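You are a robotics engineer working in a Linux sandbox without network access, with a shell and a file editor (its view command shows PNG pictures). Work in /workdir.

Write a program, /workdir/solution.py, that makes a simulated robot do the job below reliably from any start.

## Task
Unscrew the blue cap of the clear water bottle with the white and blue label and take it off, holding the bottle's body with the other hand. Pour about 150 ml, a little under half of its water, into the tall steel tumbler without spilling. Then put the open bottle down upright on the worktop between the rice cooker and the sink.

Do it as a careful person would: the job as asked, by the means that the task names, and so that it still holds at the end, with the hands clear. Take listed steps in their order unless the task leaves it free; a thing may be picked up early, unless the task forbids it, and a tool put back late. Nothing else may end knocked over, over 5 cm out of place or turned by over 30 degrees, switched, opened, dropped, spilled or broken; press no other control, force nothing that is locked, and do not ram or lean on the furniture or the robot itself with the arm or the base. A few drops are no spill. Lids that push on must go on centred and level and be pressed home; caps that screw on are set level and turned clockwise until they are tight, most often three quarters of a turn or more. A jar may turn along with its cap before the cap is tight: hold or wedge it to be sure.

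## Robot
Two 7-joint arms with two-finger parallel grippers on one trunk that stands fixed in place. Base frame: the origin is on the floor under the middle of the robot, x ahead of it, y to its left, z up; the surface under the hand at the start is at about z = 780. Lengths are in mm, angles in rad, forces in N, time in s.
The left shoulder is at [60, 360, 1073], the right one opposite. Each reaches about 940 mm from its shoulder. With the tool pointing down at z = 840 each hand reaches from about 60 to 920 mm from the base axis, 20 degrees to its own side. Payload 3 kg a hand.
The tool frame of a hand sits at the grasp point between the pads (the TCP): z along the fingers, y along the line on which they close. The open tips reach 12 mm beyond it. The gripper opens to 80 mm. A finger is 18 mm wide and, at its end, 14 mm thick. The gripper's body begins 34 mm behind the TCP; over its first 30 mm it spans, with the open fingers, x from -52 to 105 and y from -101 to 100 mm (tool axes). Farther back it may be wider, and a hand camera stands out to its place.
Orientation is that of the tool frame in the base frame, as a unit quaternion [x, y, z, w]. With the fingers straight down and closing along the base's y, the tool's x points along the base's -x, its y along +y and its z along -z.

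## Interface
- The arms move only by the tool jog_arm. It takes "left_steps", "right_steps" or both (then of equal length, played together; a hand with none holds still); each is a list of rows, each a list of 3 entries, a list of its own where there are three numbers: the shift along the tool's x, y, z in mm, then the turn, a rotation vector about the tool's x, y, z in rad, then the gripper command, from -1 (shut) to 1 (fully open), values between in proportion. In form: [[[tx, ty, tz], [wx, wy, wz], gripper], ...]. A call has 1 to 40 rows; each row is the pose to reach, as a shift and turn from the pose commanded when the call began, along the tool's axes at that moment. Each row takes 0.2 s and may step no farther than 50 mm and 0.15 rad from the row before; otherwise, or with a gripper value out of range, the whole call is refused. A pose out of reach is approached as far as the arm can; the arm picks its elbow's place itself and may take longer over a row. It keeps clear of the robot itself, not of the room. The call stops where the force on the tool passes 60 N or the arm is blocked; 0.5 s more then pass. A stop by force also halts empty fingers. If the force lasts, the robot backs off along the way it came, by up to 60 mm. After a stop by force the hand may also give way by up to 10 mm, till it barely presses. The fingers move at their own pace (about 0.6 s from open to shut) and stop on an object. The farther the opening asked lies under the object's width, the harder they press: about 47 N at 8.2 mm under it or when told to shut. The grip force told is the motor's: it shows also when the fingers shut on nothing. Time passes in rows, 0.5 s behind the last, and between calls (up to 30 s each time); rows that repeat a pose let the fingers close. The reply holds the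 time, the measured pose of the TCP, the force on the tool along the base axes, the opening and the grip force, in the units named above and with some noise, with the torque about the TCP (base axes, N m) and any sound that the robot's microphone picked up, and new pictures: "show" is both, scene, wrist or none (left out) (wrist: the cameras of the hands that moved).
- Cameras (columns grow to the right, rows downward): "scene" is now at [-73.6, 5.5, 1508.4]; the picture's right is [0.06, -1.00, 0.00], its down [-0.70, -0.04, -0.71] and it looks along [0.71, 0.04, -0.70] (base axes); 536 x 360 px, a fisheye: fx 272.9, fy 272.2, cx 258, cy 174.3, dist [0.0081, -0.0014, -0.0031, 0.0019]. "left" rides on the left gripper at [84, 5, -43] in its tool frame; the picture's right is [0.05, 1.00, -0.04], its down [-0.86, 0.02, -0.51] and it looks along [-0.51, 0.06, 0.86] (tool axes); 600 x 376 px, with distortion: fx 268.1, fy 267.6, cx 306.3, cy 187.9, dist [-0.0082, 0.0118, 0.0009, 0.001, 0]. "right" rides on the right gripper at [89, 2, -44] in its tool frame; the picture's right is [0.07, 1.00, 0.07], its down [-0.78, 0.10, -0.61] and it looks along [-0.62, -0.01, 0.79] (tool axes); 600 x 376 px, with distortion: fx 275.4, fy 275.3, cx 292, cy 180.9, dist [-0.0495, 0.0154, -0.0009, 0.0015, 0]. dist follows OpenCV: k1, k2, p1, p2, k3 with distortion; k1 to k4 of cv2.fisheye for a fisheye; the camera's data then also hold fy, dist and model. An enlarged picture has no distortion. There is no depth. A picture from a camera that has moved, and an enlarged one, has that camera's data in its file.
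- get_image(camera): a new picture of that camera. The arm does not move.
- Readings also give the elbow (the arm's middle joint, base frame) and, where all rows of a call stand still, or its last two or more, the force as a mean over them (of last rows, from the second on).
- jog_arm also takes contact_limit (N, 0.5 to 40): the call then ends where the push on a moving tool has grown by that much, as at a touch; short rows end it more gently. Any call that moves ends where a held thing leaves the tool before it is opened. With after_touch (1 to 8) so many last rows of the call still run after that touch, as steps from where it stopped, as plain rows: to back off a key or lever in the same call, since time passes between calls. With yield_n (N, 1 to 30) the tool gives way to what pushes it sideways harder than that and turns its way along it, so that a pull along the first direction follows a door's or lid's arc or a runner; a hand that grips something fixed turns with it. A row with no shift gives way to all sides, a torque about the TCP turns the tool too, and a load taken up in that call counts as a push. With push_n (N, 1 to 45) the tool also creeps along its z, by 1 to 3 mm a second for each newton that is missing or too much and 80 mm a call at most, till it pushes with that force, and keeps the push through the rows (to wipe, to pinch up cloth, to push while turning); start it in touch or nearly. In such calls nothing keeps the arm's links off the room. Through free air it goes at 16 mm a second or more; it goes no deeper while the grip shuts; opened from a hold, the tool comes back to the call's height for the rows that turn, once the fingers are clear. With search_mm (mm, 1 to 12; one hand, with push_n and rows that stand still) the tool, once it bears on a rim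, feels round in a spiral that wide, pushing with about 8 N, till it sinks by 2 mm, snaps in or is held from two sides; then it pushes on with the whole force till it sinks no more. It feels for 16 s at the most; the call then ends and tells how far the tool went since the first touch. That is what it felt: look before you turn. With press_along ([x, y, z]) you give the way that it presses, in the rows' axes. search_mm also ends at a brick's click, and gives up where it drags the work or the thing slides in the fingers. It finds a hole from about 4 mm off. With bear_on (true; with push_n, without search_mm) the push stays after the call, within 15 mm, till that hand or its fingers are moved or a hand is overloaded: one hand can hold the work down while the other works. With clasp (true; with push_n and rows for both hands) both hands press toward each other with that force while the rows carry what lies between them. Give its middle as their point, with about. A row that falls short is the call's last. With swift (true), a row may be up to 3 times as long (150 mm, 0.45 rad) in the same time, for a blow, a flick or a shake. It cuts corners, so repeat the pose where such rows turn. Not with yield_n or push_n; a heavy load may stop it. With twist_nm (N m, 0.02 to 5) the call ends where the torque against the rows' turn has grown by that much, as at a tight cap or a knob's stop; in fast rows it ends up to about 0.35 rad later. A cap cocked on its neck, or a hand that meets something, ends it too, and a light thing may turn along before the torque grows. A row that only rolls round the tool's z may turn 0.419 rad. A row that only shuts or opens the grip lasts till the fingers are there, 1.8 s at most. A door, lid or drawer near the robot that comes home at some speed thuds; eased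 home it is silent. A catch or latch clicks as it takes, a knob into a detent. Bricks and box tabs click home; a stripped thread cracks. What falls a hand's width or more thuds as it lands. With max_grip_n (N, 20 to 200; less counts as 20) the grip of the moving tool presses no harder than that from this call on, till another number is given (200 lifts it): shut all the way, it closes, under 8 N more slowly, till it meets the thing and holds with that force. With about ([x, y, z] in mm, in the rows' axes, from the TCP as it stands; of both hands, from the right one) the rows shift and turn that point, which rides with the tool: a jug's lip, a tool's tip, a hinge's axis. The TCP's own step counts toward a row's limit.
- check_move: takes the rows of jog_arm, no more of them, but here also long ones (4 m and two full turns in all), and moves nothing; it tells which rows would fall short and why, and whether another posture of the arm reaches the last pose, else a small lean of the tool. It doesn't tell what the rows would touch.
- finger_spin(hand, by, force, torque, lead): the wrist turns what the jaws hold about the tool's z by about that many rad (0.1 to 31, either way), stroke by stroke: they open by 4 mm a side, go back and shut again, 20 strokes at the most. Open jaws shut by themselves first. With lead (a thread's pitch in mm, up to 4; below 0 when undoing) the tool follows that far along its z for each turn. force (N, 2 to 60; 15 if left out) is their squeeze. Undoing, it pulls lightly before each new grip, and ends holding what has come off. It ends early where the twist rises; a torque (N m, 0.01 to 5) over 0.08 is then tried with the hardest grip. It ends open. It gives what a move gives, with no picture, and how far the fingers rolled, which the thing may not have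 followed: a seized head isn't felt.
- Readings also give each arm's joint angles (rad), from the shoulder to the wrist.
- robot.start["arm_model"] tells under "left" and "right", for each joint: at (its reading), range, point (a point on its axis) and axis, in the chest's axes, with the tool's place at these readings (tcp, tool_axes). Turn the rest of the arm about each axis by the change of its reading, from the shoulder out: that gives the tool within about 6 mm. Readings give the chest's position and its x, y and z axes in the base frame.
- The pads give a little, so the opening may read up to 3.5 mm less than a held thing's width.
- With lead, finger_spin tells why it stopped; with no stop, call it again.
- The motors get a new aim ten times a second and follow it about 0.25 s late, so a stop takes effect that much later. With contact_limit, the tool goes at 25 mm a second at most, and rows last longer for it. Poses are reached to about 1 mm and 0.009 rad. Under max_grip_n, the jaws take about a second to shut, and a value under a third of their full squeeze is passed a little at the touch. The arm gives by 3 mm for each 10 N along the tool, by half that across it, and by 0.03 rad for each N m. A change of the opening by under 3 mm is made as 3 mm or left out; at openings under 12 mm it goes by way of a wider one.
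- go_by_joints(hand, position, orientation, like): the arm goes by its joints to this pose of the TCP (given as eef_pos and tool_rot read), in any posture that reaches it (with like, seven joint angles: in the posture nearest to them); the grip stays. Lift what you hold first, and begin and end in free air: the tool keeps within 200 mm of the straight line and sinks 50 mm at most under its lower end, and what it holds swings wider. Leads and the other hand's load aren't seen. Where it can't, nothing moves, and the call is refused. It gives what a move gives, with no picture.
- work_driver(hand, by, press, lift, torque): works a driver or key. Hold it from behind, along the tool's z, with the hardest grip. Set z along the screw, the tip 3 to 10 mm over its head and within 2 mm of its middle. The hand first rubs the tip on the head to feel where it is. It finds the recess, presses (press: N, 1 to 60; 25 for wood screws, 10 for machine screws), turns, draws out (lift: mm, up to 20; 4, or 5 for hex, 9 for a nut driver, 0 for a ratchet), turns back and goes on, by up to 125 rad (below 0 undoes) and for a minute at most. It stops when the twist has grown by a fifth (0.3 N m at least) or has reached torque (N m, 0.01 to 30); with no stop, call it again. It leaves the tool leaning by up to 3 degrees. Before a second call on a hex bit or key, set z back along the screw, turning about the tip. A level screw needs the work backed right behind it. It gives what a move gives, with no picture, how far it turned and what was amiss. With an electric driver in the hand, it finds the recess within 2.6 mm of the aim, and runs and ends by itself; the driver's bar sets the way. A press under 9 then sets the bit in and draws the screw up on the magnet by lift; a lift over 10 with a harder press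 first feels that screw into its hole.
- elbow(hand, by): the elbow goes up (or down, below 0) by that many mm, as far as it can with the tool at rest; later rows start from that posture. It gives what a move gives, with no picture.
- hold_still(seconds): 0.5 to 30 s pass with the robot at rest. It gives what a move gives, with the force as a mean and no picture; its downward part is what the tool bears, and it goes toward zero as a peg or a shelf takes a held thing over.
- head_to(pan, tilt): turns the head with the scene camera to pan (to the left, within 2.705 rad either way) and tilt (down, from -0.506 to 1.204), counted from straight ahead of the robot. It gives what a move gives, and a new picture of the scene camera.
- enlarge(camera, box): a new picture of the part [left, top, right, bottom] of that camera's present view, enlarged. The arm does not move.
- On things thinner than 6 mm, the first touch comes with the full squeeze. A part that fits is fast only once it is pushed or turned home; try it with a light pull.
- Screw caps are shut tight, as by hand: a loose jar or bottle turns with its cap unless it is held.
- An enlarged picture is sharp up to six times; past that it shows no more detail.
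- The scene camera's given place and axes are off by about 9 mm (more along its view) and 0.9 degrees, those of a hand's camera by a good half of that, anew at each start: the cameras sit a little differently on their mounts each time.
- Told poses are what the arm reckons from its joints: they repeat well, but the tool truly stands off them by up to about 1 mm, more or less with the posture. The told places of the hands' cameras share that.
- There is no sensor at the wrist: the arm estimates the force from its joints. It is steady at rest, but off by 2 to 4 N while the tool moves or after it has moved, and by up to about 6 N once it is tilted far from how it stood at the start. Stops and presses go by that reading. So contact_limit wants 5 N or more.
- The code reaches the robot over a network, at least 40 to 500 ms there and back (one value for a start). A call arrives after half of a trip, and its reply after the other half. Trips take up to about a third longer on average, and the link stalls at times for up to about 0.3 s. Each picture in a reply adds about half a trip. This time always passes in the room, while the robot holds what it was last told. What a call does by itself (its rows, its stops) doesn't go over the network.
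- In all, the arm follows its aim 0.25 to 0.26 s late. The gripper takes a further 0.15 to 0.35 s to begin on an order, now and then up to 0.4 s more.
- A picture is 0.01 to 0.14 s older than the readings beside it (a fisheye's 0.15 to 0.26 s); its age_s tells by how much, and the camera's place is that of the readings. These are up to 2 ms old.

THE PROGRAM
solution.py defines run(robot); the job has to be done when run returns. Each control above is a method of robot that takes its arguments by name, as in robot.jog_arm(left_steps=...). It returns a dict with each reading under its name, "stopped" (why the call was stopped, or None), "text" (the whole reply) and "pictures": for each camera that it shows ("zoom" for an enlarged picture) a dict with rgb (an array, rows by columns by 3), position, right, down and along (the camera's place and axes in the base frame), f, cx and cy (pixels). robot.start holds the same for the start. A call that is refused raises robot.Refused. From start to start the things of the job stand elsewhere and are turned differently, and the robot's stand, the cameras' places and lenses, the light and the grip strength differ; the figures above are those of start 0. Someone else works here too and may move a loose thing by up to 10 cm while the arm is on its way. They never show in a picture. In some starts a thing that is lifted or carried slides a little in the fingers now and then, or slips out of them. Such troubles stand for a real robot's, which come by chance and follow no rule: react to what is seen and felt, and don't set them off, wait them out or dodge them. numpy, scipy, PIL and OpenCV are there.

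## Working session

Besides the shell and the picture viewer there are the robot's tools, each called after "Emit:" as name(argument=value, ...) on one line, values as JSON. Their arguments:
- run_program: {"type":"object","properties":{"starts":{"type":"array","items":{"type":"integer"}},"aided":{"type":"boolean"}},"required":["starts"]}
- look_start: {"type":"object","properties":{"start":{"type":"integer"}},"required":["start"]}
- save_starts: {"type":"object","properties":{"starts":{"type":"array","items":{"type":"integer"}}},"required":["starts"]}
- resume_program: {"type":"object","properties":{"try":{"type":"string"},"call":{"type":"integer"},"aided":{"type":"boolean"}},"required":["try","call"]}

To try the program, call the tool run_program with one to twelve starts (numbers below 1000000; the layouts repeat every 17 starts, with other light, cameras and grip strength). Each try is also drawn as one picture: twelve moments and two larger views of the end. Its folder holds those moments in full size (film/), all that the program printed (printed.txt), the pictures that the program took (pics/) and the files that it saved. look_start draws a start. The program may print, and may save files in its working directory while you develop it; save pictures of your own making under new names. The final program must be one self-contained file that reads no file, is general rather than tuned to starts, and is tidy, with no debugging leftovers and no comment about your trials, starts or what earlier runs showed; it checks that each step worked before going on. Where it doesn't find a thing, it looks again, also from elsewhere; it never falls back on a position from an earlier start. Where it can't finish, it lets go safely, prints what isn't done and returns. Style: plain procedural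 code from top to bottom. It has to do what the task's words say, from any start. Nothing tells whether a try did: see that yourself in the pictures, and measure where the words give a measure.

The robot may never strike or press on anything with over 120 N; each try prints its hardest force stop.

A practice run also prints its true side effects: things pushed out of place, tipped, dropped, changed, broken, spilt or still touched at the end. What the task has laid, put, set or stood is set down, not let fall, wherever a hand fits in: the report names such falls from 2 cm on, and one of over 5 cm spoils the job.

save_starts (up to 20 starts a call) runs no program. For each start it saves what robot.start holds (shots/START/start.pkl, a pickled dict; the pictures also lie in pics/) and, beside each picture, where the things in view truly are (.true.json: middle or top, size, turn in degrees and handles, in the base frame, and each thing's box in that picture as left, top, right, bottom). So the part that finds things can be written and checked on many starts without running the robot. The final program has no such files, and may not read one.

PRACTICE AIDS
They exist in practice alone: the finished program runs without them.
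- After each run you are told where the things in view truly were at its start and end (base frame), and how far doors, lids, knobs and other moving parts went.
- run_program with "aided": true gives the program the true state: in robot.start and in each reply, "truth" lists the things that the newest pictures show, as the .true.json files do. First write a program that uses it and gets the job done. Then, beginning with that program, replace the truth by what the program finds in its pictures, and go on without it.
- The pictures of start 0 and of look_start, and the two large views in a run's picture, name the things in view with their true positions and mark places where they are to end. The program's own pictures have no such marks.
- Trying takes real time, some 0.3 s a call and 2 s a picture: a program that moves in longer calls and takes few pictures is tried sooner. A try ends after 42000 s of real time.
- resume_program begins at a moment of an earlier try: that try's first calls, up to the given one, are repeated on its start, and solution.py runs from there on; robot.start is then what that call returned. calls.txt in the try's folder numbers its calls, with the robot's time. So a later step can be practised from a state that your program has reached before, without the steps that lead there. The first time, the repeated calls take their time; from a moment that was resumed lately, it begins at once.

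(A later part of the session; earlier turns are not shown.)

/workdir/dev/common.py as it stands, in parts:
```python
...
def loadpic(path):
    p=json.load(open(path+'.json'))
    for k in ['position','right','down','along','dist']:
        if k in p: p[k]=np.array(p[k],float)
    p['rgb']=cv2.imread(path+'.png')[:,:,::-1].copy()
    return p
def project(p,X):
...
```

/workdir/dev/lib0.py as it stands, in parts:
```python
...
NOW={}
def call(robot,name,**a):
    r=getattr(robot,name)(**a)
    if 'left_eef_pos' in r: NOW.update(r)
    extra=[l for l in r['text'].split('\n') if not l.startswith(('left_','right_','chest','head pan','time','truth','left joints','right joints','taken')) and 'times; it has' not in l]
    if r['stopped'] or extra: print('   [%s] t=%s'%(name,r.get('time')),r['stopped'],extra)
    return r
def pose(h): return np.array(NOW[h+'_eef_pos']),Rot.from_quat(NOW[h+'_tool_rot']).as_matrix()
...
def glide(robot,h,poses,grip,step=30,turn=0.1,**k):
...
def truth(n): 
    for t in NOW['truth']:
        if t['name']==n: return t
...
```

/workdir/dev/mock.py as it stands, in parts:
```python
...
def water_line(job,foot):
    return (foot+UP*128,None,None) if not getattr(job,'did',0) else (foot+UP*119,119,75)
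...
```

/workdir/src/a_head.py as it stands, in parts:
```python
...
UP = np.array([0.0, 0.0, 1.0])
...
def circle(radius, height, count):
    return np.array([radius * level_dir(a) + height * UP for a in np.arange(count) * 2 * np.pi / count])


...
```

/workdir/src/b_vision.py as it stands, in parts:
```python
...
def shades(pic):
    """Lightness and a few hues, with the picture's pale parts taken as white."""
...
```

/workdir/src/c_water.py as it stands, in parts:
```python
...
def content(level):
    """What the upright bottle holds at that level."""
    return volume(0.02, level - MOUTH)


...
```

```bash
cd /workdir; cat dev/mock.py dev/common.py dev/mont.py; ls dev keep keep/*| head -100
```

```text
import sys,os,time,io,contextlib,collections; sys.path.insert(0,'/workdir/dev')
from common import load,wframe
exec(''.join(open(f'/workdir/src/{n}.py').read() for n in 'a_head b_vision c_water d_arms e_look f_job'.split()))
np.set_printoptions(precision=2,suppress=True,linewidth=220)
DRY=False
class Mock:
    class Refused(Exception): pass
    def __init__(s,i,dB=(0,0),dU=(0,0),late=False):
        s.start,t=load(i); s.o,s.R=wframe(t)
        s.B=np.array(t['water bottle']['centre'])+UP*108; s.U=np.array(t['steel tumbler']['centre'])+UP*95
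        s.dB,s.dU=s.R@[*dB,0],s.R@[*dU,0]
        s.arms={h:arm_of(s.start,h) for h in OUTWARD}; s.q={h:np.array([s.start[h+'_joint angles']]) for h in OUTWARD}
        s.w={h:80. for h in OUTWARD}; s.t=0; s.minroom=9; s.pot=999; s.cook=999; s.tap=999
    def reply(s,stopped=None,text=''):
        r={'stopped':stopped,'text':text,'time':s.t}
        for h in OUTWARD:
            p,R,_,_=forward(s.arms[h],s.q[h]); r[h+'_eef_pos']=p[0]; r[h+'_tool_rot']=Rotation.from_matrix(R[0]).as_quat(); r[h+'_joint angles']=s.q[h][0]; r[h+'_grip_width']=s.w[h]
        return r
    def jog_arm(s,contact_limit=None,max_grip_n=None,**k):
        (key,rows),=k.items(); h=key.split('_')[0]; p,R,_,_=forward(s.arms[h],s.q[h]); p,R=p[0],R[0]
        assert len(rows)<=40; last=(np.zeros(3),np.eye(3)); s.t+=.8
        for d,w,g in rows:
            assert np.linalg.norm(d-last[0])<=50; dw=rotvec(last[1].T@turn(w)); assert np.linalg.norm(dw)<=(.15 if np.linalg.norm(dw[:2])>1e-6 else .419); last=(np.array(d),turn(w))
            if contact_limit and (R@d)[2]<-11: return s.reply('touch')
            s.q[h],room=follow(s.arms[h],s.q[h],(p+R@d)[None],(R@turn(w))[None],6); s.t+=.2; s.minroom=min(s.minroom,room[0])
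            s.arm2()
            c,r=balls(s.arms[h],s.q[h]); c=(c[0]-s.o)@s.R
            cyl=lambda x,y,rad,top:(np.hypot(np.maximum(apart(c,np.array([x,y,0]))-rad,0),np.maximum(c[:,2]-top,0))-r).min()
            s.pot=min(s.pot,cyl(290,150,125,115)); s.cook=min(s.cook,cyl(30,560,160,300)); s.tap=min(s.tap,cyl(250,-640,100,340))
        s.w[h]=max(40*(g+1),60.6 if abs(R[2,2])<.5 or s.w[h]==60.6 else 32)
        return s.reply()
    def arm2(s):
        a,r=balls(s.arms['left'],s.q['left']); b,_=balls(s.arms['right'],s.q['right'])
        d=(np.linalg.norm(a[0][:,None]-b[0],axis=-1)-r-r[:,None]).min()
        s.aa=min(getattr(s,'aa',(999,0)),(round(d),round(s.t)))
    def go_by_joints(s,hand,position,orientation,like):
        s.B=s.B+s.dB; s.U=s.U+s.dU; s.dB=s.dU=0
        s.q[hand],_=follow(s.arms[hand],np.array([like]),np.array([position]),Rotation.from_quat(orientation).as_matrix()[None],10); s.t+=3.2; return s.reply()
    def finger_spin(s,hand,**k):
        for x in np.arange(-3.5,2,.4): s.q[hand][0,6]=x; s.arm2()
        s.q[hand][0,6]=-3.4 if hand=='right' else 1.8; s.w[hand]=32; s.t+=24; return s.reply('come off','come off')
def look(job,camera,thing,lean=None):
    m=job.robot; mean=job.beliefs[0][1]
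    if thing=='tumbler': mean[SLOT[thing]]=m.U
    elif job.full is None: mean[SLOT[thing]]=m.B
    m.t+=.6
    return top_of(job,thing)
def picture(job,camera): return job
def front_edge(job,foot):
    m=job.robot; w=m.R.T@(foot-m.o); m.y0=w[1]; return m.o+m.R@[-190,w[1],0],m.R
def sink_middle(job,e): return -652-job.robot.y0
def cooker_middle(job,e,k): return 480-job.robot.y0
def water_line(job,foot):
    return (foot+UP*128,None,None) if not getattr(job,'did',0) else (foot+UP*119,119,75)
_pt=pouring_tilts
def pouring_tilts(a,b): JOB.did=1; return _pt(a,b)
_begin=begin
def begin(r):
    global JOB; JOB=_begin(r); return JOB
def one(i,dB=(0,0),dU=(0,0),verbose=False):
    m=Mock(i,dB,dU); t0=time.time(); err=''
    out=io.StringIO()
    with contextlib.redirect_stdout(sys.stdout if verbose else out):
        try: run(m)
        except Failed as e: err='FAILED '+str(e)
    if 'Not done' in out.getvalue(): err='FAILED '+out.getvalue().splitlines()[-1]
    return f"{i} B{np.round(m.R.T@(m.B-m.o))[:2]} U{np.round(m.R.T@(m.U-m.o))[:2]} {JOB.holder} t={m.t:.0f} cpu {time.time()-t0:.1f} aa {m.aa} room {m.minroom:.2f} pot {m.pot:.0f} cook {m.cook:.0f} tap {m.tap:.0f} "+' '.join(f"{p.split()[0]}:{e:.2f}{np.round(o,2).tolist() if p[:2] in ('sw','se','po','st','br') else ''}" for p,e,o in JOB.log)+' '+err
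if __name__=='__main__':
    if len(sys.argv)==1:
        for i in range(17): print(one(i),flush=True)
    else:
        rng=np.random.default_rng(int(sys.argv[1]))
        for k in range(int(sys.argv[2])):
            i=k%17; m=Mock(i)
            while True:
                d=level_dir(rng.uniform(0,7))[:2]*rng.uniform(60,100); which=rng.integers(2); dB,dU=(d,0*d) if which else (0*d,d)
                b=m.R.T@(m.B-m.o)+[*dB,0]; u=m.R.T@(m.U-m.o)+[*dU,0]
                if b[0]>-155 and (b[1]>-360 or b[0]<-110) and apart(b,u)>110 and apart(u,np.array([290,150,0]))>180: break
            print(one(i,dB,dU),flush=True)
import pickle, json, numpy as np, cv2
def load(i):
    s=pickle.load(open(f'/workdir/shots/{i}/start.pkl','rb'))
    t={}
    for c in ['scene','left','right']:
        for th in json.load(open(f'/workdir/shots/{i}/pics/000_{c}.true.json'))['things']: t[th['name']]=th
    return s,t
def loadpic(path):
    p=json.load(open(path+'.json'))
    for k in ['position','right','down','along','dist']:
        if k in p: p[k]=np.array(p[k],float)
    p['rgb']=cv2.imread(path+'.png')[:,:,::-1].copy()
    return p
def project(p,X):
    d=np.asarray(X,float)-p['position']; x,y,z=d@p['right'],d@p['down'],d@p['along']
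    k=p.get('dist'); fy=p.get('fy',p['f'])
    if p.get('model')=='fisheye':
        r=np.hypot(x,y)+1e-9; th=np.arctan2(r,z); t2=th*th
        s=th*(1+t2*(k[0]+t2*(k[1]+t2*(k[2]+t2*k[3]))))/r
        a,b=x*s,y*s
    else:
        z=np.maximum(z,1e-3); a,b=x/z,y/z
        if k is not None:
            r2=np.minimum(a*a+b*b,4); g=1+r2*(k[0]+r2*(k[1]+r2*k[4]))
            a,b=a*g+2*k[2]*a*b+k[3]*(r2+2*a*a), b*g+k[2]*(r2+2*b*b)+2*k[3]*a*b
    return np.stack([p['cx']+p['f']*a,p['cy']+fy*b],-1)
def wframe(t):
    w=t['back worktop']; a=np.radians(w['yaw']+90)
    return np.array(w['top'],float),np.array([[np.cos(a),-np.sin(a),0],[np.sin(a),np.cos(a),0],[0,0,1]])
import sys,cv2,numpy as np
def mont(files,out,cols=3,W=600,H=376):
    ims=[]
    for f in files:
        im=cv2.imread(f) if isinstance(f,str) else f
        s=min(W/im.shape[1],H/im.shape[0]); im=cv2.resize(im,None,fx=s,fy=s,interpolation=cv2.INTER_AREA) if abs(s-1)>0.01 else im
        c=np.zeros((H,W,3),np.uint8); c[:min(H,im.shape[0]),:min(W,im.shape[1])]=im[:H,:W]
        if isinstance(f,str): cv2.putText(c,'/'.join(f.split('/')[-3::2]),(3,14),0,.5,(0,0,255),1)
        ims.append(c)
    while len(ims)%cols: ims.append(np.zeros((H,W,3),np.uint8))
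    cv2.imwrite(out,np.vstack([np.hstack(ims[i:i+cols]) for i in range(0,len(ims),cols)]))
if __name__=='__main__': mont(sys.argv[2:],'/workdir/pics/m.png',int(sys.argv[1]))
dev:
build.py
common.py
devtail.py
exp1.py
exp2.py
exp3.py
flow.py
geo.py
kin.py
lev0.py
lib0.py
mock.py
mont.py
ortho.py
pol.py
prof.py
reach1.py
reach2.py
st.py
t_coarse.py
t_room.py

keep:
006_start0
007_start0

keep/006_start0:
042_right.json
042_right.png
046_right.json
046_right.png
049_right.json
049_right.png
050_right.json
050_right.png
052_left.json
052_left.png
052_scene.json
052_scene.png
054_left.json
054_left.png
054_scene.json
054_scene.png
055_right.json
055_right.png
059_zoom.json
059_zoom.png
060_left.json
060_left.png
070_zoom.json
070_zoom.png
071_left.json
071_left.png
080_zoom.json
080_zoom.png
081_left.json
081_left.png
091_zoom.json
091_zoom.png
092_left.json
092_left.png
101_zoom.json
101_zoom.png
102_left.json
102_left.png
111_zoom.json
111_zoom.png
112_left.json
112_left.png
121_zoom.json
121_zoom.png
122_left.json
122_left.png
131_zoom.json
131_zoom.png
132_left.json
132_left.png
141_zoom.json
141_zoom.png
142_left.json
142_left.png
148_left.json
148_left.png
148_scene.json
148_scene.png
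150_zoom.json
150_zoom.png
151_zoom.json
151_zoom.png

keep/007_start0:
057_left.json
057_left.png
057_scene.json
057_scene.png
062_zoom.json
062_zoom.png
064_zoom.json
064_zoom.png
```

```bash
cd /workdir; ls runs/010_start105/pics | grep png | tail -20; mkdir -p keep/010_start105; cp runs/010_start105/pics/{050,052,075,086}_left.* keep/010_start105/; python3 dev/mont.py 2 runs/010_start105/pics/050_left.png runs/010_start105/pics/052_left.png runs/010_start105/pics/075_left.png runs/010_start105/pics/086_left.png keep/006_start0/148_left.png keep/007_start0/073_left.png
```

```text
046_right.png
047_zoom.png
050_left.png
052_left.png
054_right.png
055_zoom.png
058_right.png
059_zoom.png
072_right.png
073_zoom.png
075_left.png
076_right.png
077_zoom.png
080_right.png
081_zoom.png
086_left.png
087_right.png
088_zoom.png
096_left.png
097_zoom.png
```

View /workdir/pics/m.png

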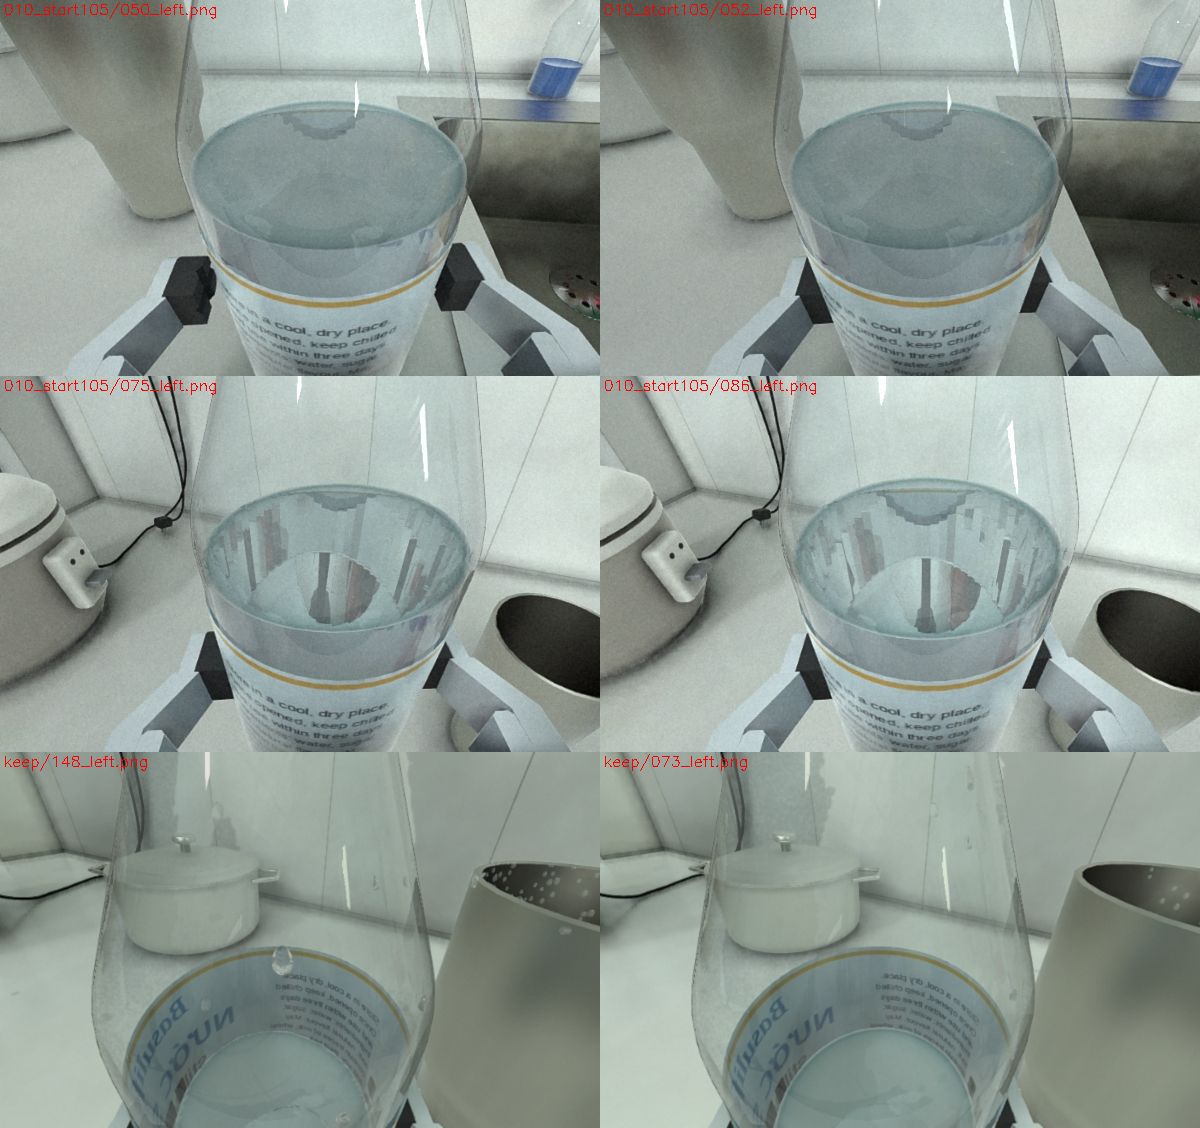

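View /workdir/runs/010_start105/film.png

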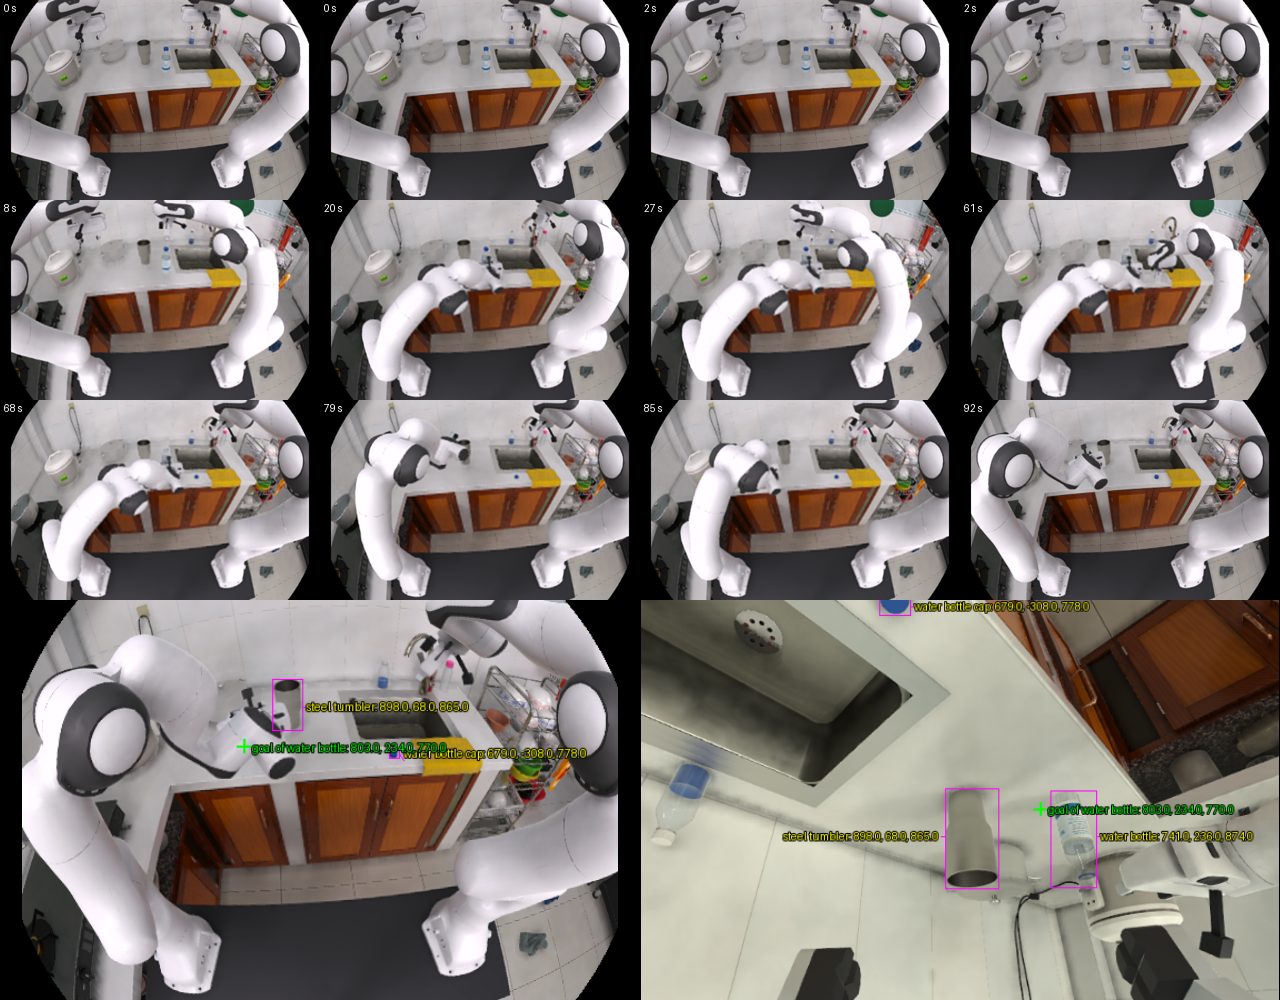

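```bash
cd /workdir; tail -15 runs/010_start105/calls.txt; tail -12 runs/006_start0/printed.txt | cut -c1-250;  tail -12 runs/007_start0/printed.txt | cut -c1-250; cat dev/lib0.py | head -80
```

```text
72 76.1 s get_image
73 76.2 s enlarge
74 77.9 s jog_arm
75 78.8 s jog_arm
76 81.8 s jog_arm
77 81.9 s get_image
78 82.1 s get_image
79 82.2 s enlarge
80 84.7 s jog_arm
81 86.8 s jog_arm
82 88.1 s jog_arm
83 89.7 s jog_arm
84 91.5 s jog_arm
85 91.5 s get_image
86 91.7 s enlarge
{'name': 'water bottle', 'centre': [803.0, 62.0, 1003.0], 'size': [62.0, 62.0, 208.0], 'yaw': -143.0, 'tilt': 83, 'foot_top_z': [953.0, 1054.0]}
left at [ 786.7   77.6 1004.3] err [ 0.26 -0.4  -0.29] 0.005 q [0.789, 0.73, -0.326, 1.463, -1.264, 0.97, -2.599] F [1.2, 0.4, -0.3] w 60.6 26.2
TILT 86 86.22 195.7
WEIGH 86 [1.42, 0.67, -0.37] [-0.17, 0.43, 0.38] t 196.9
WEIGH 86 [1.43, 0.68, -0.28] [-0.19, 0.44, 0.36] t 198.1
WEIGH 86 [1.43, 0.69, -0.18] [-0.19, 0.45, 0.37] t 200.2
WEIGH 86 [1.42, 0.71, -0.13] [-0.18, 0.46, 0.36] t 201.9
WEIGH 86 [1.44, 0.69, -0.12] [-0.19, 0.45, 0.39] t 203.6
WEIGH 86 [1.41, 0.7, -0.08] [-0.19, 0.45, 0.36] t 205.3
{'name': 'water bottle', 'centre': [804.0, 60.0, 1005.0], 'size': [62.0, 62.0, 208.0], 'yaw': -142.0, 'tilt': 86, 'foot_top_z': [959.0, 1052.0]}
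left at [787.1  78.1 911.9] err [ 0.68  0.07 -0.1 ] 0.005 q [0.906, 0.909, -0.476, 1.578, -1.885, 0.927, -0.492] F [-0.4, 0.5, 0.9] w 60.6 25.9
WEIGH upright [-0.41, 0.31, 0.74] [-0.3, 0.44, 0.34] t 212.4
[np.float64(25.5), np.float64(20.8), np.float64(16.7), np.float64(13.0)]
left at [783.   81.8 972.3] err [-0.44  0.23  0.9 ] 0.006 q [0.806, 0.747, -0.361, 1.524, -1.346, 0.888, -2.3] F [0.4, 0.1, -2.1] w 60.6 27.1
left at [782.6  81.5 987.1] err [ 0.02 -1.11 -0.76] 0.005 q [0.792, 0.738, -0.332, 1.489, -1.279, 0.958, -2.56] F [0.8, 0.3, -1.9] w 60.6 26.4
TILT 86.37 118.8
WEIGH 0 [0.77, 0.37, -1.81] [-0.24, 0.31, 0.29] t 120.3
WEIGH 0 [0.78, 0.37, -1.67] [-0.24, 0.31, 0.3] t 121.8
WEIGH 0 [0.76, 0.39, -1.58] [-0.24, 0.32, 0.28] t 123.2
WEIGH 0 [0.76, 0.37, -1.54] [-0.25, 0.31, 0.28] t 124.4
WEIGH 0 [0.77, 0.37, -1.48] [-0.25, 0.32, 0.29] t 125.6
WEIGH 0 [0.79, 0.38, -1.44] [-0.26, 0.33, 0.28] t 126.8
left at [787.   77.5 968.1] err [ 0.11  0.04 -0.18] 0.007 q [0.824, 0.749, -0.398, 1.552, -1.463, 0.808, -1.957] F [0.5, 0.9, -0.3] w 60.6 26.4
left at [786.   78.8 912.4] err [-0.09  0.39  0.4 ] 0.004 q [0.906, 0.902, -0.475, 1.583, -1.885, 0.923, -0.49] F [0.3, 0.6, 0.1] w 60.6 26.4
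import numpy as np, cv2
from scipy.spatial.transform import Rotation as Rot
np.set_printoptions(precision=2,suppress=True,linewidth=200)
UP=np.array([0,0,1.])
NOW={}
def call(robot,name,**a):
    r=getattr(robot,name)(**a)
    if 'left_eef_pos' in r: NOW.update(r)
    extra=[l for l in r['text'].split('\n') if not l.startswith(('left_','right_','chest','head pan','time','truth','left joints','right joints','taken')) and 'times; it has' not in l]
    if r['stopped'] or extra: print('   [%s] t=%s'%(name,r.get('time')),r['stopped'],extra)
    return r
def pose(h): return np.array(NOW[h+'_eef_pos']),Rot.from_quat(NOW[h+'_tool_rot']).as_matrix()
def rows_for(h,poses,grip):
    p0,R0=pose(h)
    return [[(R0.T@(p-p0)).tolist(),Rot.from_matrix(R0.T@R).as_rotvec().tolist(),grip] for p,R in poses]
def glide(robot,h,poses,grip,step=30,turn=0.1,**k):
    p0,R0=pose(h); out=[]
    for p,R in poses:
        w=Rot.from_matrix(R@R0.T).as_rotvec()
        n=int(np.ceil(max(np.linalg.norm(p-p0)/step,np.linalg.norm(w)/turn,1e-6)))
        out+=[(p0+(p-p0)*s,Rot.from_rotvec(w*s).as_matrix()@R0) for s in np.arange(1,n+1)/n]
        p0,R0=p,R
    for i in range(0,len(out),38):
        r=call(robot,'jog_arm',**{h+'_steps':rows_for(h,out[i:i+38],grip)},**k)
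        if r['stopped']: break
    p,R=pose(h)
    print(h,'at',p,'err',p-poses[-1][0],'%.3f'%Rot.from_matrix(R@poses[-1][1].T).magnitude(),'q',NOW[h+'_joint angles'],'F',NOW[h+'_contact_force'],'w',NOW[h+'_grip_width'],NOW[h+'_gripper_force'])
    return r
def side(psi):
    z=np.array([np.cos(psi),np.sin(psi),0]); return np.stack([UP,np.cross(z,UP),z],1)
def down(psi):
    x=-np.array([np.cos(psi),np.sin(psi),0]); return np.stack([x,np.cross(-UP,x),-UP],1)
def quat(R): return Rot.from_matrix(R).as_quat().tolist()
def project(p,X):
    d=np.asarray(X,float)-p['position']; x,y,z=d@p['right'],d@p['down'],d@p['along']
    k=p.get('dist'); fy=p.get('fy',p['f'])
    if p.get('model')=='fisheye':
        r=np.hypot(x,y)+1e-9; th=np.arctan2(r,z); t2=th*th
        s=th*(1+t2*(k[0]+t2*(k[1]+t2*(k[2]+t2*k[3]))))/r
        a,b=x*s,y*s
    else:
        z=np.maximum(z,1e-3); a,b=x/z,y/z
        if k is not None:
            r2=np.minimum(a*a+b*b,4); g=1+r2*(k[0]+r2*(k[1]+r2*k[4]))
            a,b=a*g+2*k[2]*a*b+k[3]*(r2+2*a*a), b*g+k[2]*(r2+2*b*b)+2*k[3]*a*b
    return np.stack([p['cx']+p['f']*a,p['cy']+fy*b],-1)
MOUNT={}
def cam_now(robot,c):
    if c=='scene': return MOUNT['scene']
    m=MOUNT[c]; p,R=pose(c); out=dict(m)
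    out['position']=p+R@m['position']
    for k in ('right','down','along'): out[k]=R@m[k]
    return out
def init(robot,start=None):
    s=start or robot.start
    NOW.update(s)
    MOUNT['scene']=s['pictures']['scene']
    for c in ('left','right'):
        m=dict(s['pictures'][c]); p,R=pose(c)
        m['position']=R.T@(m['position']-p)
        for k in ('right','down','along'): m[k]=R.T@m[k]
        MOUNT[c]=m
    NOW.update(robot.start)
def zoom(robot,c,X,rad):
    cam=cam_now(robot,c); u,v=project(cam,X); h=cam['f']*rad/np.linalg.norm(X-cam['position'])
    H,W=cam['rgb'].shape[:2]
    box=[int(np.clip(u-h,0,W-8)),int(np.clip(v-h,0,H-8)),int(np.clip(u+h,8,W)),int(np.clip(v+h,8,H))]
    return call(robot,'enlarge',camera=c,box=box)['pictures']['zoom']
def weigh(robot,h,tag,sec=2):
    r=call(robot,'hold_still',seconds=sec); print('WEIGH',tag,r[h+'_mean force'],r[h+'_moment'],'t',r['time']); return np.array(r[h+'_mean force'])
def truth(n): 
    for t in NOW['truth']:
        if t['name']==n: return t
def gocam(robot,h,X,cam_pos,like=None,roll=0):
    pass
```

```bash
cd /workdir; cp solution.py keep/sol_dry_010.py; cat dev/lib0.py > solution.py; cat >> solution.py <<'E'
def run(robot):
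    NOW.update(robot.start)
    def st(tag,show='wrist'):
        r=call(robot,'jog_arm',left_steps=[[[0,0,0],[0,0,0],G[0]]]*2,show=show)
        t=truth('water bottle'); print(tag,r['time'],r['left_eef_pos'],r['left_contact_force'],r['left_grip_width'],r['left_gripper_force'],t and (t['centre'],t['tilt'],t['yaw']))
    G=[-1]; st('shut')
    for w in (63,67,71,75,80):
        G[0]=w/40-1; st(w)
    st('wait'); 
    call(robot,'enlarge',camera='left',box=[100,200,300,370])
    call(robot,'enlarge',camera='left',box=[350,200,550,370])
    p,R=pose('left')
    for d in (10,20,30,45,70):
        glide(robot,'left',[(p-d*R[:,2],R)],1); st(d)
E
```

```text
(no output)
```

Emit:
resume_program(try="010_start105", call=81, aided=true)

```text
start 105: the program ran to its end; ended at 105 s after 19 calls; force stops 0; side effects: none; picture: runs/011_start105/film.png
truly, at the start (base frame, mm): water bottle middle [768.0, -89.0, 874.0], turned 34.0 degrees; steel tumbler middle [898.0, 68.0, 865.0], turned 32.0 degrees; back worktop top [803.0, 234.0, 770.0], turned -89.0 degrees; water bottle cap middle [768.0, -89.0, 974.0], turned 34.0 degrees
truly, at the end (base frame, mm): water bottle middle [751.0, 232.0, 874.0], turned 46.0 degrees; steel tumbler middle [898.0, 68.0, 865.0], turned 32.0 degrees; back worktop top [803.0, 234.0, 770.0], turned -89.0 degrees; water bottle cap middle [679.0, -308.0, 778.0], turned -49.0 degrees; soup pot lid middle [1062.0, 372.0, 895.0], turned -31.0 degrees; soup pot middle [1062.0, 372.0, 823.0], turned -31.0 degrees
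truly, parts that move: sink cupboard right door turns from 0 (shut) to 100 (open) degrees: 0 at the start, 0 to 0 on the way, 0 at the end; rice cooker cook lever slides from 0 (shut) to 16 (open) mm: -0 at the start, -0 to -0 on the way, -0 at the end
shut 87.9 [749.0, 226.7, 851.1] [0.2, 2.3, -7.2] 59.5 33.8 ([750.0, 227.0, 875.0], 1, 45.0)
63 89.4 [749.3, 227.0, 851.8] [-0.2, 2.7, -1.8] 63.6 0.5 ([750.0, 229.0, 875.0], 2, 46.0)
67 91.0 [749.0, 226.7, 851.0] [-1.2, 3.4, -2.9] 66.7 0.3 ([751.0, 231.0, 875.0], 1, 46.0)
71 92.2 [749.0, 226.6, 851.0] [-0.8, 2.0, -3.0] 70.8 0.0 ([751.0, 232.0, 874.0], 0, 46.0)
75 93.4 [749.0, 226.7, 851.0] [-0.7, 2.2, -2.9] 74.6 0.0 ([751.0, 232.0, 874.0], 0, 46.0)
80 94.6 [749.0, 226.7, 851.0] [-0.7, 2.0, -3.0] 79.7 0.0 ([751.0, 232.0, 874.0], 0, 46.0)
wait 95.6 [749.0, 226.7, 851.0] [-0.8, 2.0, -2.9] 79.7 0.0 ([751.0, 232.0, 874.0], 0, 46.0)
left at [739.7 222.8 850.8] err [-0.15  0.13 -0.05] 0.000 q [0.826, 0.85, -0.471, 1.904, -2.1, 1.054, -0.183] F [-1.7, 2.7, 0.1] w 79.7 0.0
10 97.6 [739.9, 222.8, 850.9] [-1.6, 2.5, -0.1] 79.7 0.1 ([751.0, 232.0, 874.0], 0, 46.0)
left at [731.3 219.3 851.2] err [0.6  0.65 0.51] 0.003 q [0.841, 0.836, -0.468, 1.929, -2.091, 1.068, -0.182] F [-2.4, 2.3, -2.4] w 79.7 0.1
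20 99.3 [731.3, 219.0, 851.1] [-2.5, 1.8, -2.1] 79.7 0.0 ([751.0, 232.0, 874.0], 0, 46.0)
left at [721.1 213.9 850.7] err [-0.44 -0.72  0.16] 0.000 q [0.859, 0.822, -0.464, 1.958, -2.082, 1.086, -0.18] F [-2.9, 0.8, -2.0] w 79.7 0.2
30 101.1 [721.2, 214.0, 850.6] [-3.0, 0.7, -2.1] 79.7 0.0 ([751.0, 232.0, 874.0], 0, 46.0)
left at [707.2 209.1 849.6] err [-0.61  0.52 -0.71] 0.010 q [0.881, 0.806, -0.459, 1.998, -2.082, 1.112, -0.161] F [-1.6, 0.4, 0.0] w 79.7 0.1
45 102.9 [707.2, 208.9, 850.1] [-1.7, 0.0, -0.5] 79.7 0.1 ([751.0, 232.0, 874.0], 0, 46.0)
left at [685.5 198.4 849.7] err [ 0.57 -0.12 -0.23] 0.004 q [0.915, 0.771, -0.445, 2.053, -2.046, 1.136, -0.175] F [-1.6, 1.4, 0.2] w 79.7 0.0
70 104.7 [685.6, 198.6, 849.7] [-1.4, 1.0, 0.5] 79.7 0.1 ([751.0, 232.0, 874.0], 0, 46.0)
```

```bash
cd /workdir; grep -n "water bottle'" runs/006_start0/printed.txt | head -5 | cut -c1-200; grep -n "left at" runs/006_start0/printed.txt | head; cat > dev/t_water.py <<'E'
import sys; sys.path.insert(0,'/workdir/dev')
from common import loadpic
exec(''.join(open(f'/workdir/src/{n}.py').read() for n in 'a_head b_vision c_water'.split()))
import time
np.set_printoptions(precision=2,suppress=True)
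cases=[('keep/006_start0/148_left',[787.1,78.1,911.9]),('keep/007_start0/073_left',[786,78.8,912.4]),('keep/010_start105/052_left',[768,-88,850]),('keep/010_start105/075_left',[754,213,1061])]
ims=[]
for f,tcp in cases:
    pic=loadpic(f); t=time.time(); r=water_line(pic,np.array(tcp)-80*UP); print(f,r,time.time()-t, r and r[2] and content(r[2]))
    im=cv2.resize(pic['rgb'][:,:,::-1],None,fx=1.5,fy=1.5)
    if r:
        cs=[(r[0],31 if r[1] else 30)]+([(r[0]-UP*(r[1]-r[2]),30)] if r[1] else [])
        for c,rad in cs:
            for u,v in project(pic,c+circle(rad,0,60)): cv2.circle(im,(int(u*1.5+.75),int(v*1.5+.75)),1,(0,0,255),-1)
    ims.append(im)
cv2.imwrite('pics/m.png',np.vstack([np.hstack(ims[:2]),np.hstack(ims[2:])]))
E
python3 dev/t_water.py
```

```text
22:{'name': 'water bottle', 'centre': [805.0, 60.0, 987.0], 'size': [62.0, 62.0, 208.0], 'yaw': -147.0, 'tilt': 66, 'foot_top_z': [909.0, 1065.0]}
31:{'name': 'water bottle', 'centre': [804.0, 60.0, 988.0], 'size': [62.0, 62.0, 208.0], 'yaw': -147.0, 'tilt': 69, 'foot_top_z': [915.0, 1062.0]}
40:{'name': 'water bottle', 'centre': [804.0, 59.0, 990.0], 'size': [62.0, 62.0, 208.0], 'yaw': -146.0, 'tilt': 73, 'foot_top_z': [922.0, 1058.0]}
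49:{'name': 'water bottle', 'centre': [805.0, 60.0, 992.0], 'size': [62.0, 62.0, 208.0], 'yaw': -145.0, 'tilt': 76, 'foot_top_z': [929.0, 1056.0]}
58:{'name': 'water bottle', 'centre': [804.0, 60.0, 994.0], 'size': [62.0, 62.0, 208.0], 'yaw': -144.0, 'tilt': 78, 'foot_top_z': [934.0, 1054.0]}
11:left at [786.7  78.5 912.1] err [0.28 0.47 0.1 ] 0.002 q [0.913, 0.908, -0.485, 1.583, -1.89, 0.92, -0.482] F [1.1, -1.6, -1.7] w 60.6 26.7
13:left at [790.1  73.6 971.9] err [-0.17  0.16 -0.95] 0.007 q [0.824, 0.754, -0.398, 1.532, -1.445, 0.803, -1.974] F [0.6, -0.2, -1.1] w 60.6 27.0
14:left at [788.7  75.3 977.8] err [ 0.24 -0.29  0.36] 0.010 q [0.813, 0.749, -0.377, 1.518, -1.384, 0.848, -2.131] F [1.1, -0.2, -2.2] w 60.6 26.9
23:left at [787.5  76.8 980.8] err [-0.24  0.35  0.05] 0.010 q [0.812, 0.738, -0.374, 1.525, -1.379, 0.852, -2.201] F [0.1, 0.0, -1.0] w 60.6 27.1
32:left at [787.3  76.4 983.7] err [-0.15 -0.4   0.37] 0.006 q [0.805, 0.74, -0.36, 1.508, -1.342, 0.88, -2.293] F [0.2, 0.1, -1.8] w 60.6 27.1
41:left at [787.3  77.3 987.1] err [0.13 0.17 0.26] 0.002 q [0.801, 0.74, -0.354, 1.499, -1.326, 0.897, -2.354] F [-0.2, 0.1, -2.7] w 60.6 27.1
50:left at [786.5  77.2 989.9] err [-0.32 -0.34 -0.47] 0.005 q [0.799, 0.735, -0.347, 1.496, -1.312, 0.913, -2.407] F [0.9, 0.3, -3.3] w 60.6 27.1
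59:left at [786.2  78.  993.9] err [-0.38  0.16 -0.02] 0.010 q [0.796, 0.733, -0.342, 1.487, -1.295, 0.93, -2.447] F [1.5, -0.5, -2.7] w 60.6 26.8
68:left at [786.9  77.3 996.8] err [ 0.47 -0.71 -0.67] 0.008 q [0.796, 0.733, -0.337, 1.48, -1.29, 0.942, -2.503] F [0.5, -0.4, -1.2] w 60.6 26.1
77:left at [ 785.6   79.3 1001. ] err [-0.79  1.24 -0.03] 0.006 q [0.792, 0.724, -0.333, 1.482, -1.281, 0.949, -2.538] F [1.1, -0.2, -1.1] w 60.6 26.4
   water_line [  5.   -1.1 112.2] 0.189 [  3.   -1.5 113. ] 0.115
   depth 35.75 0.073 0.054
keep/006_start0/148_left (array([792.07,  77.03, 944.1 ]), 119.0, np.float64(83.25)) 0.13867568969726562 228.4551460021485
   water_line [  5.2  -1.2 112.3] 0.199 [  4.  -2. 113.] 0.12
   depth 36.0 0.132 0.048
keep/007_start0/073_left (array([791.19,  77.61, 944.72]), 119.0, np.float64(83.0)) 0.1340188980102539 227.78269874970462
   water_line [ 0. -0. 95.] 0.002 [ 12.3  -0.6 132.5] 0.06
keep/010_start105/052_left (array([780.34, -88.58, 902.52]), None, None) 0.12610149383544922 None
   water_line [ -6.3 -10.1  95.1] 0.001 [ 12.9   0.1 130.6] 0.052
keep/010_start105/075_left (array([ 766.9 ,  213.07, 1111.57]), None, None) 0.12279939651489258 None
```

View /workdir/pics/m.png

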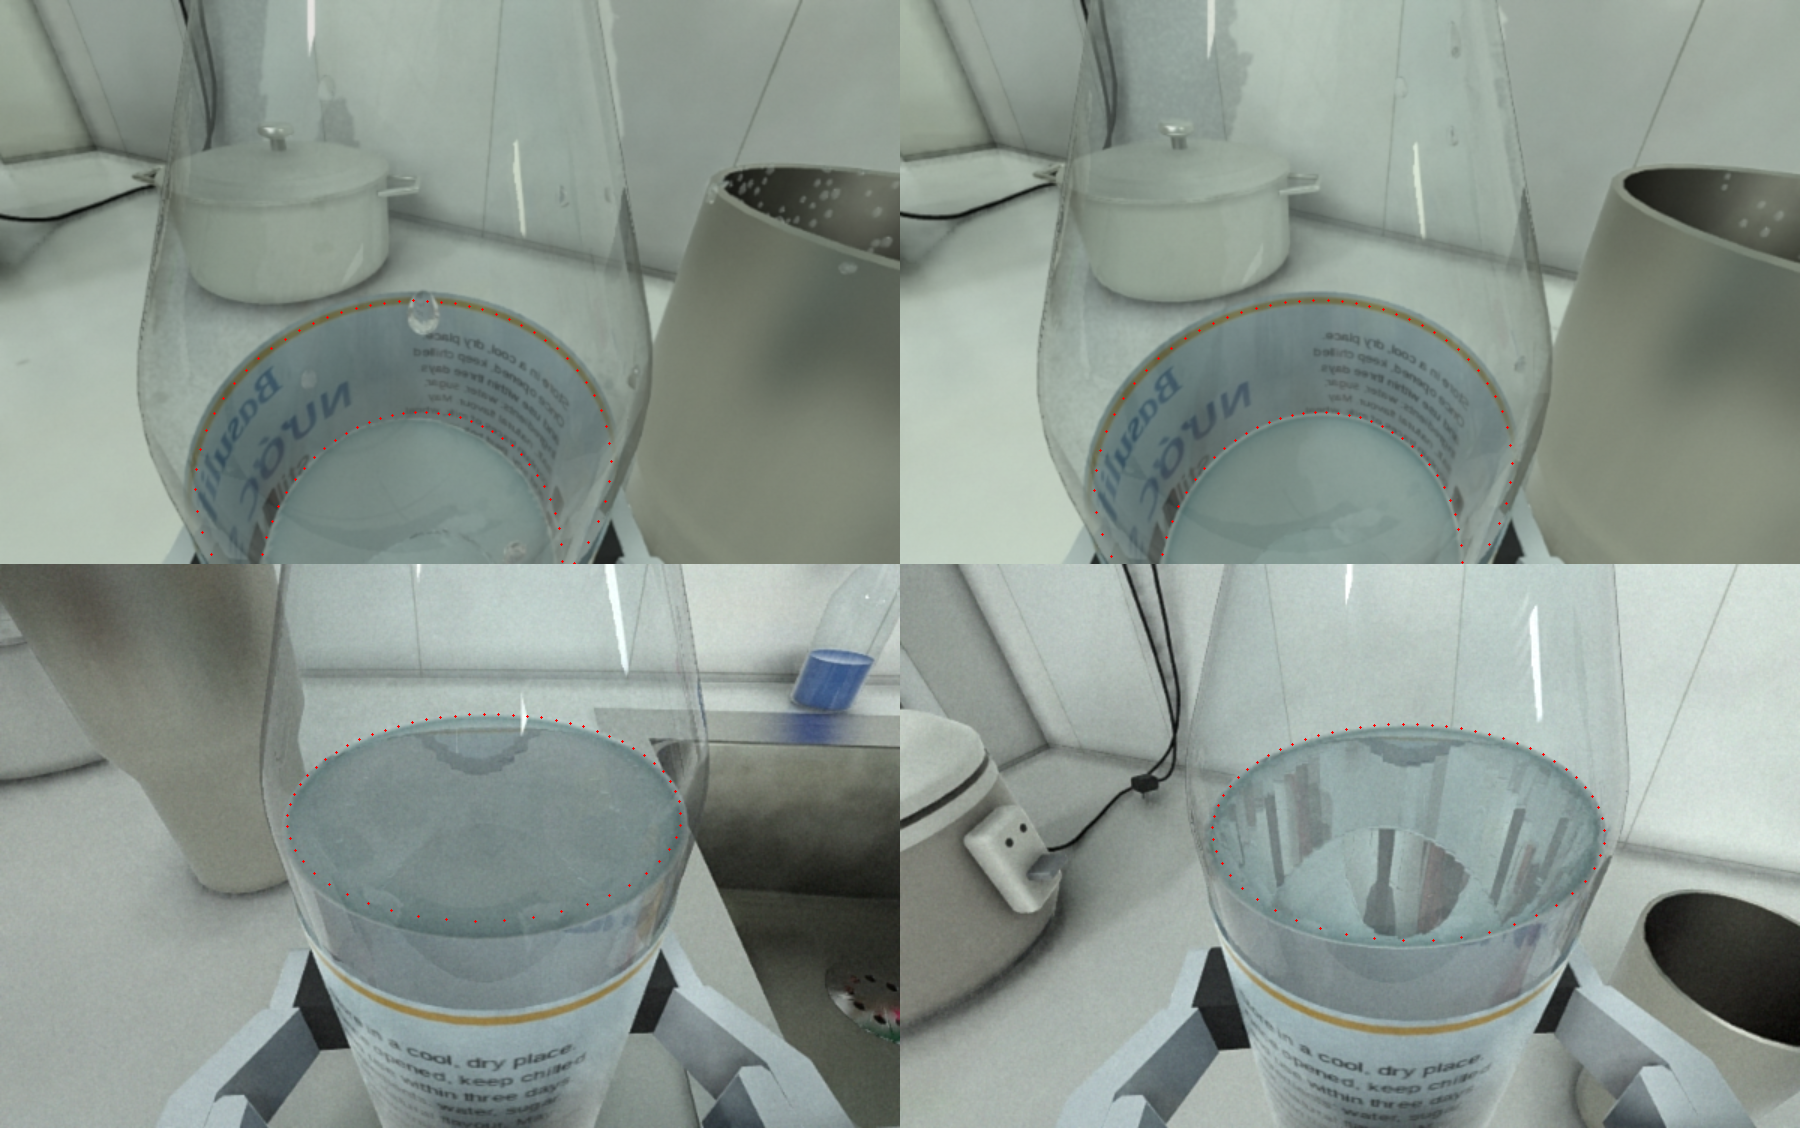

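```bash
cd /workdir; cat > /tmp/h.py <<'E'
import sys; sys.path.insert(0,'/workdir/dev')
from common import loadpic
exec(''.join(open(f'/workdir/src/{n}.py').read() for n in 'a_head b_vision c_water'.split()))
rows=[]
for f in ['keep/006_start0/052_left','keep/010_start105/052_left','keep/010_start105/075_left','keep/006_start0/148_left']:
    p=loadpic(f); s=shades(p)
    g=lambda a,k:cv2.cvtColor(np.clip(100+a*k,0,255).astype(np.uint8),cv2.COLOR_GRAY2BGR)
    rows.append(np.hstack([p['rgb'][:,:,::-1],g(s['blue'],1000),g(-s['wood'],1500)]))
cv2.imwrite('pics/m.png',np.vstack(rows))
E
python3 /tmp/h.py
```

```text
(no output)
```

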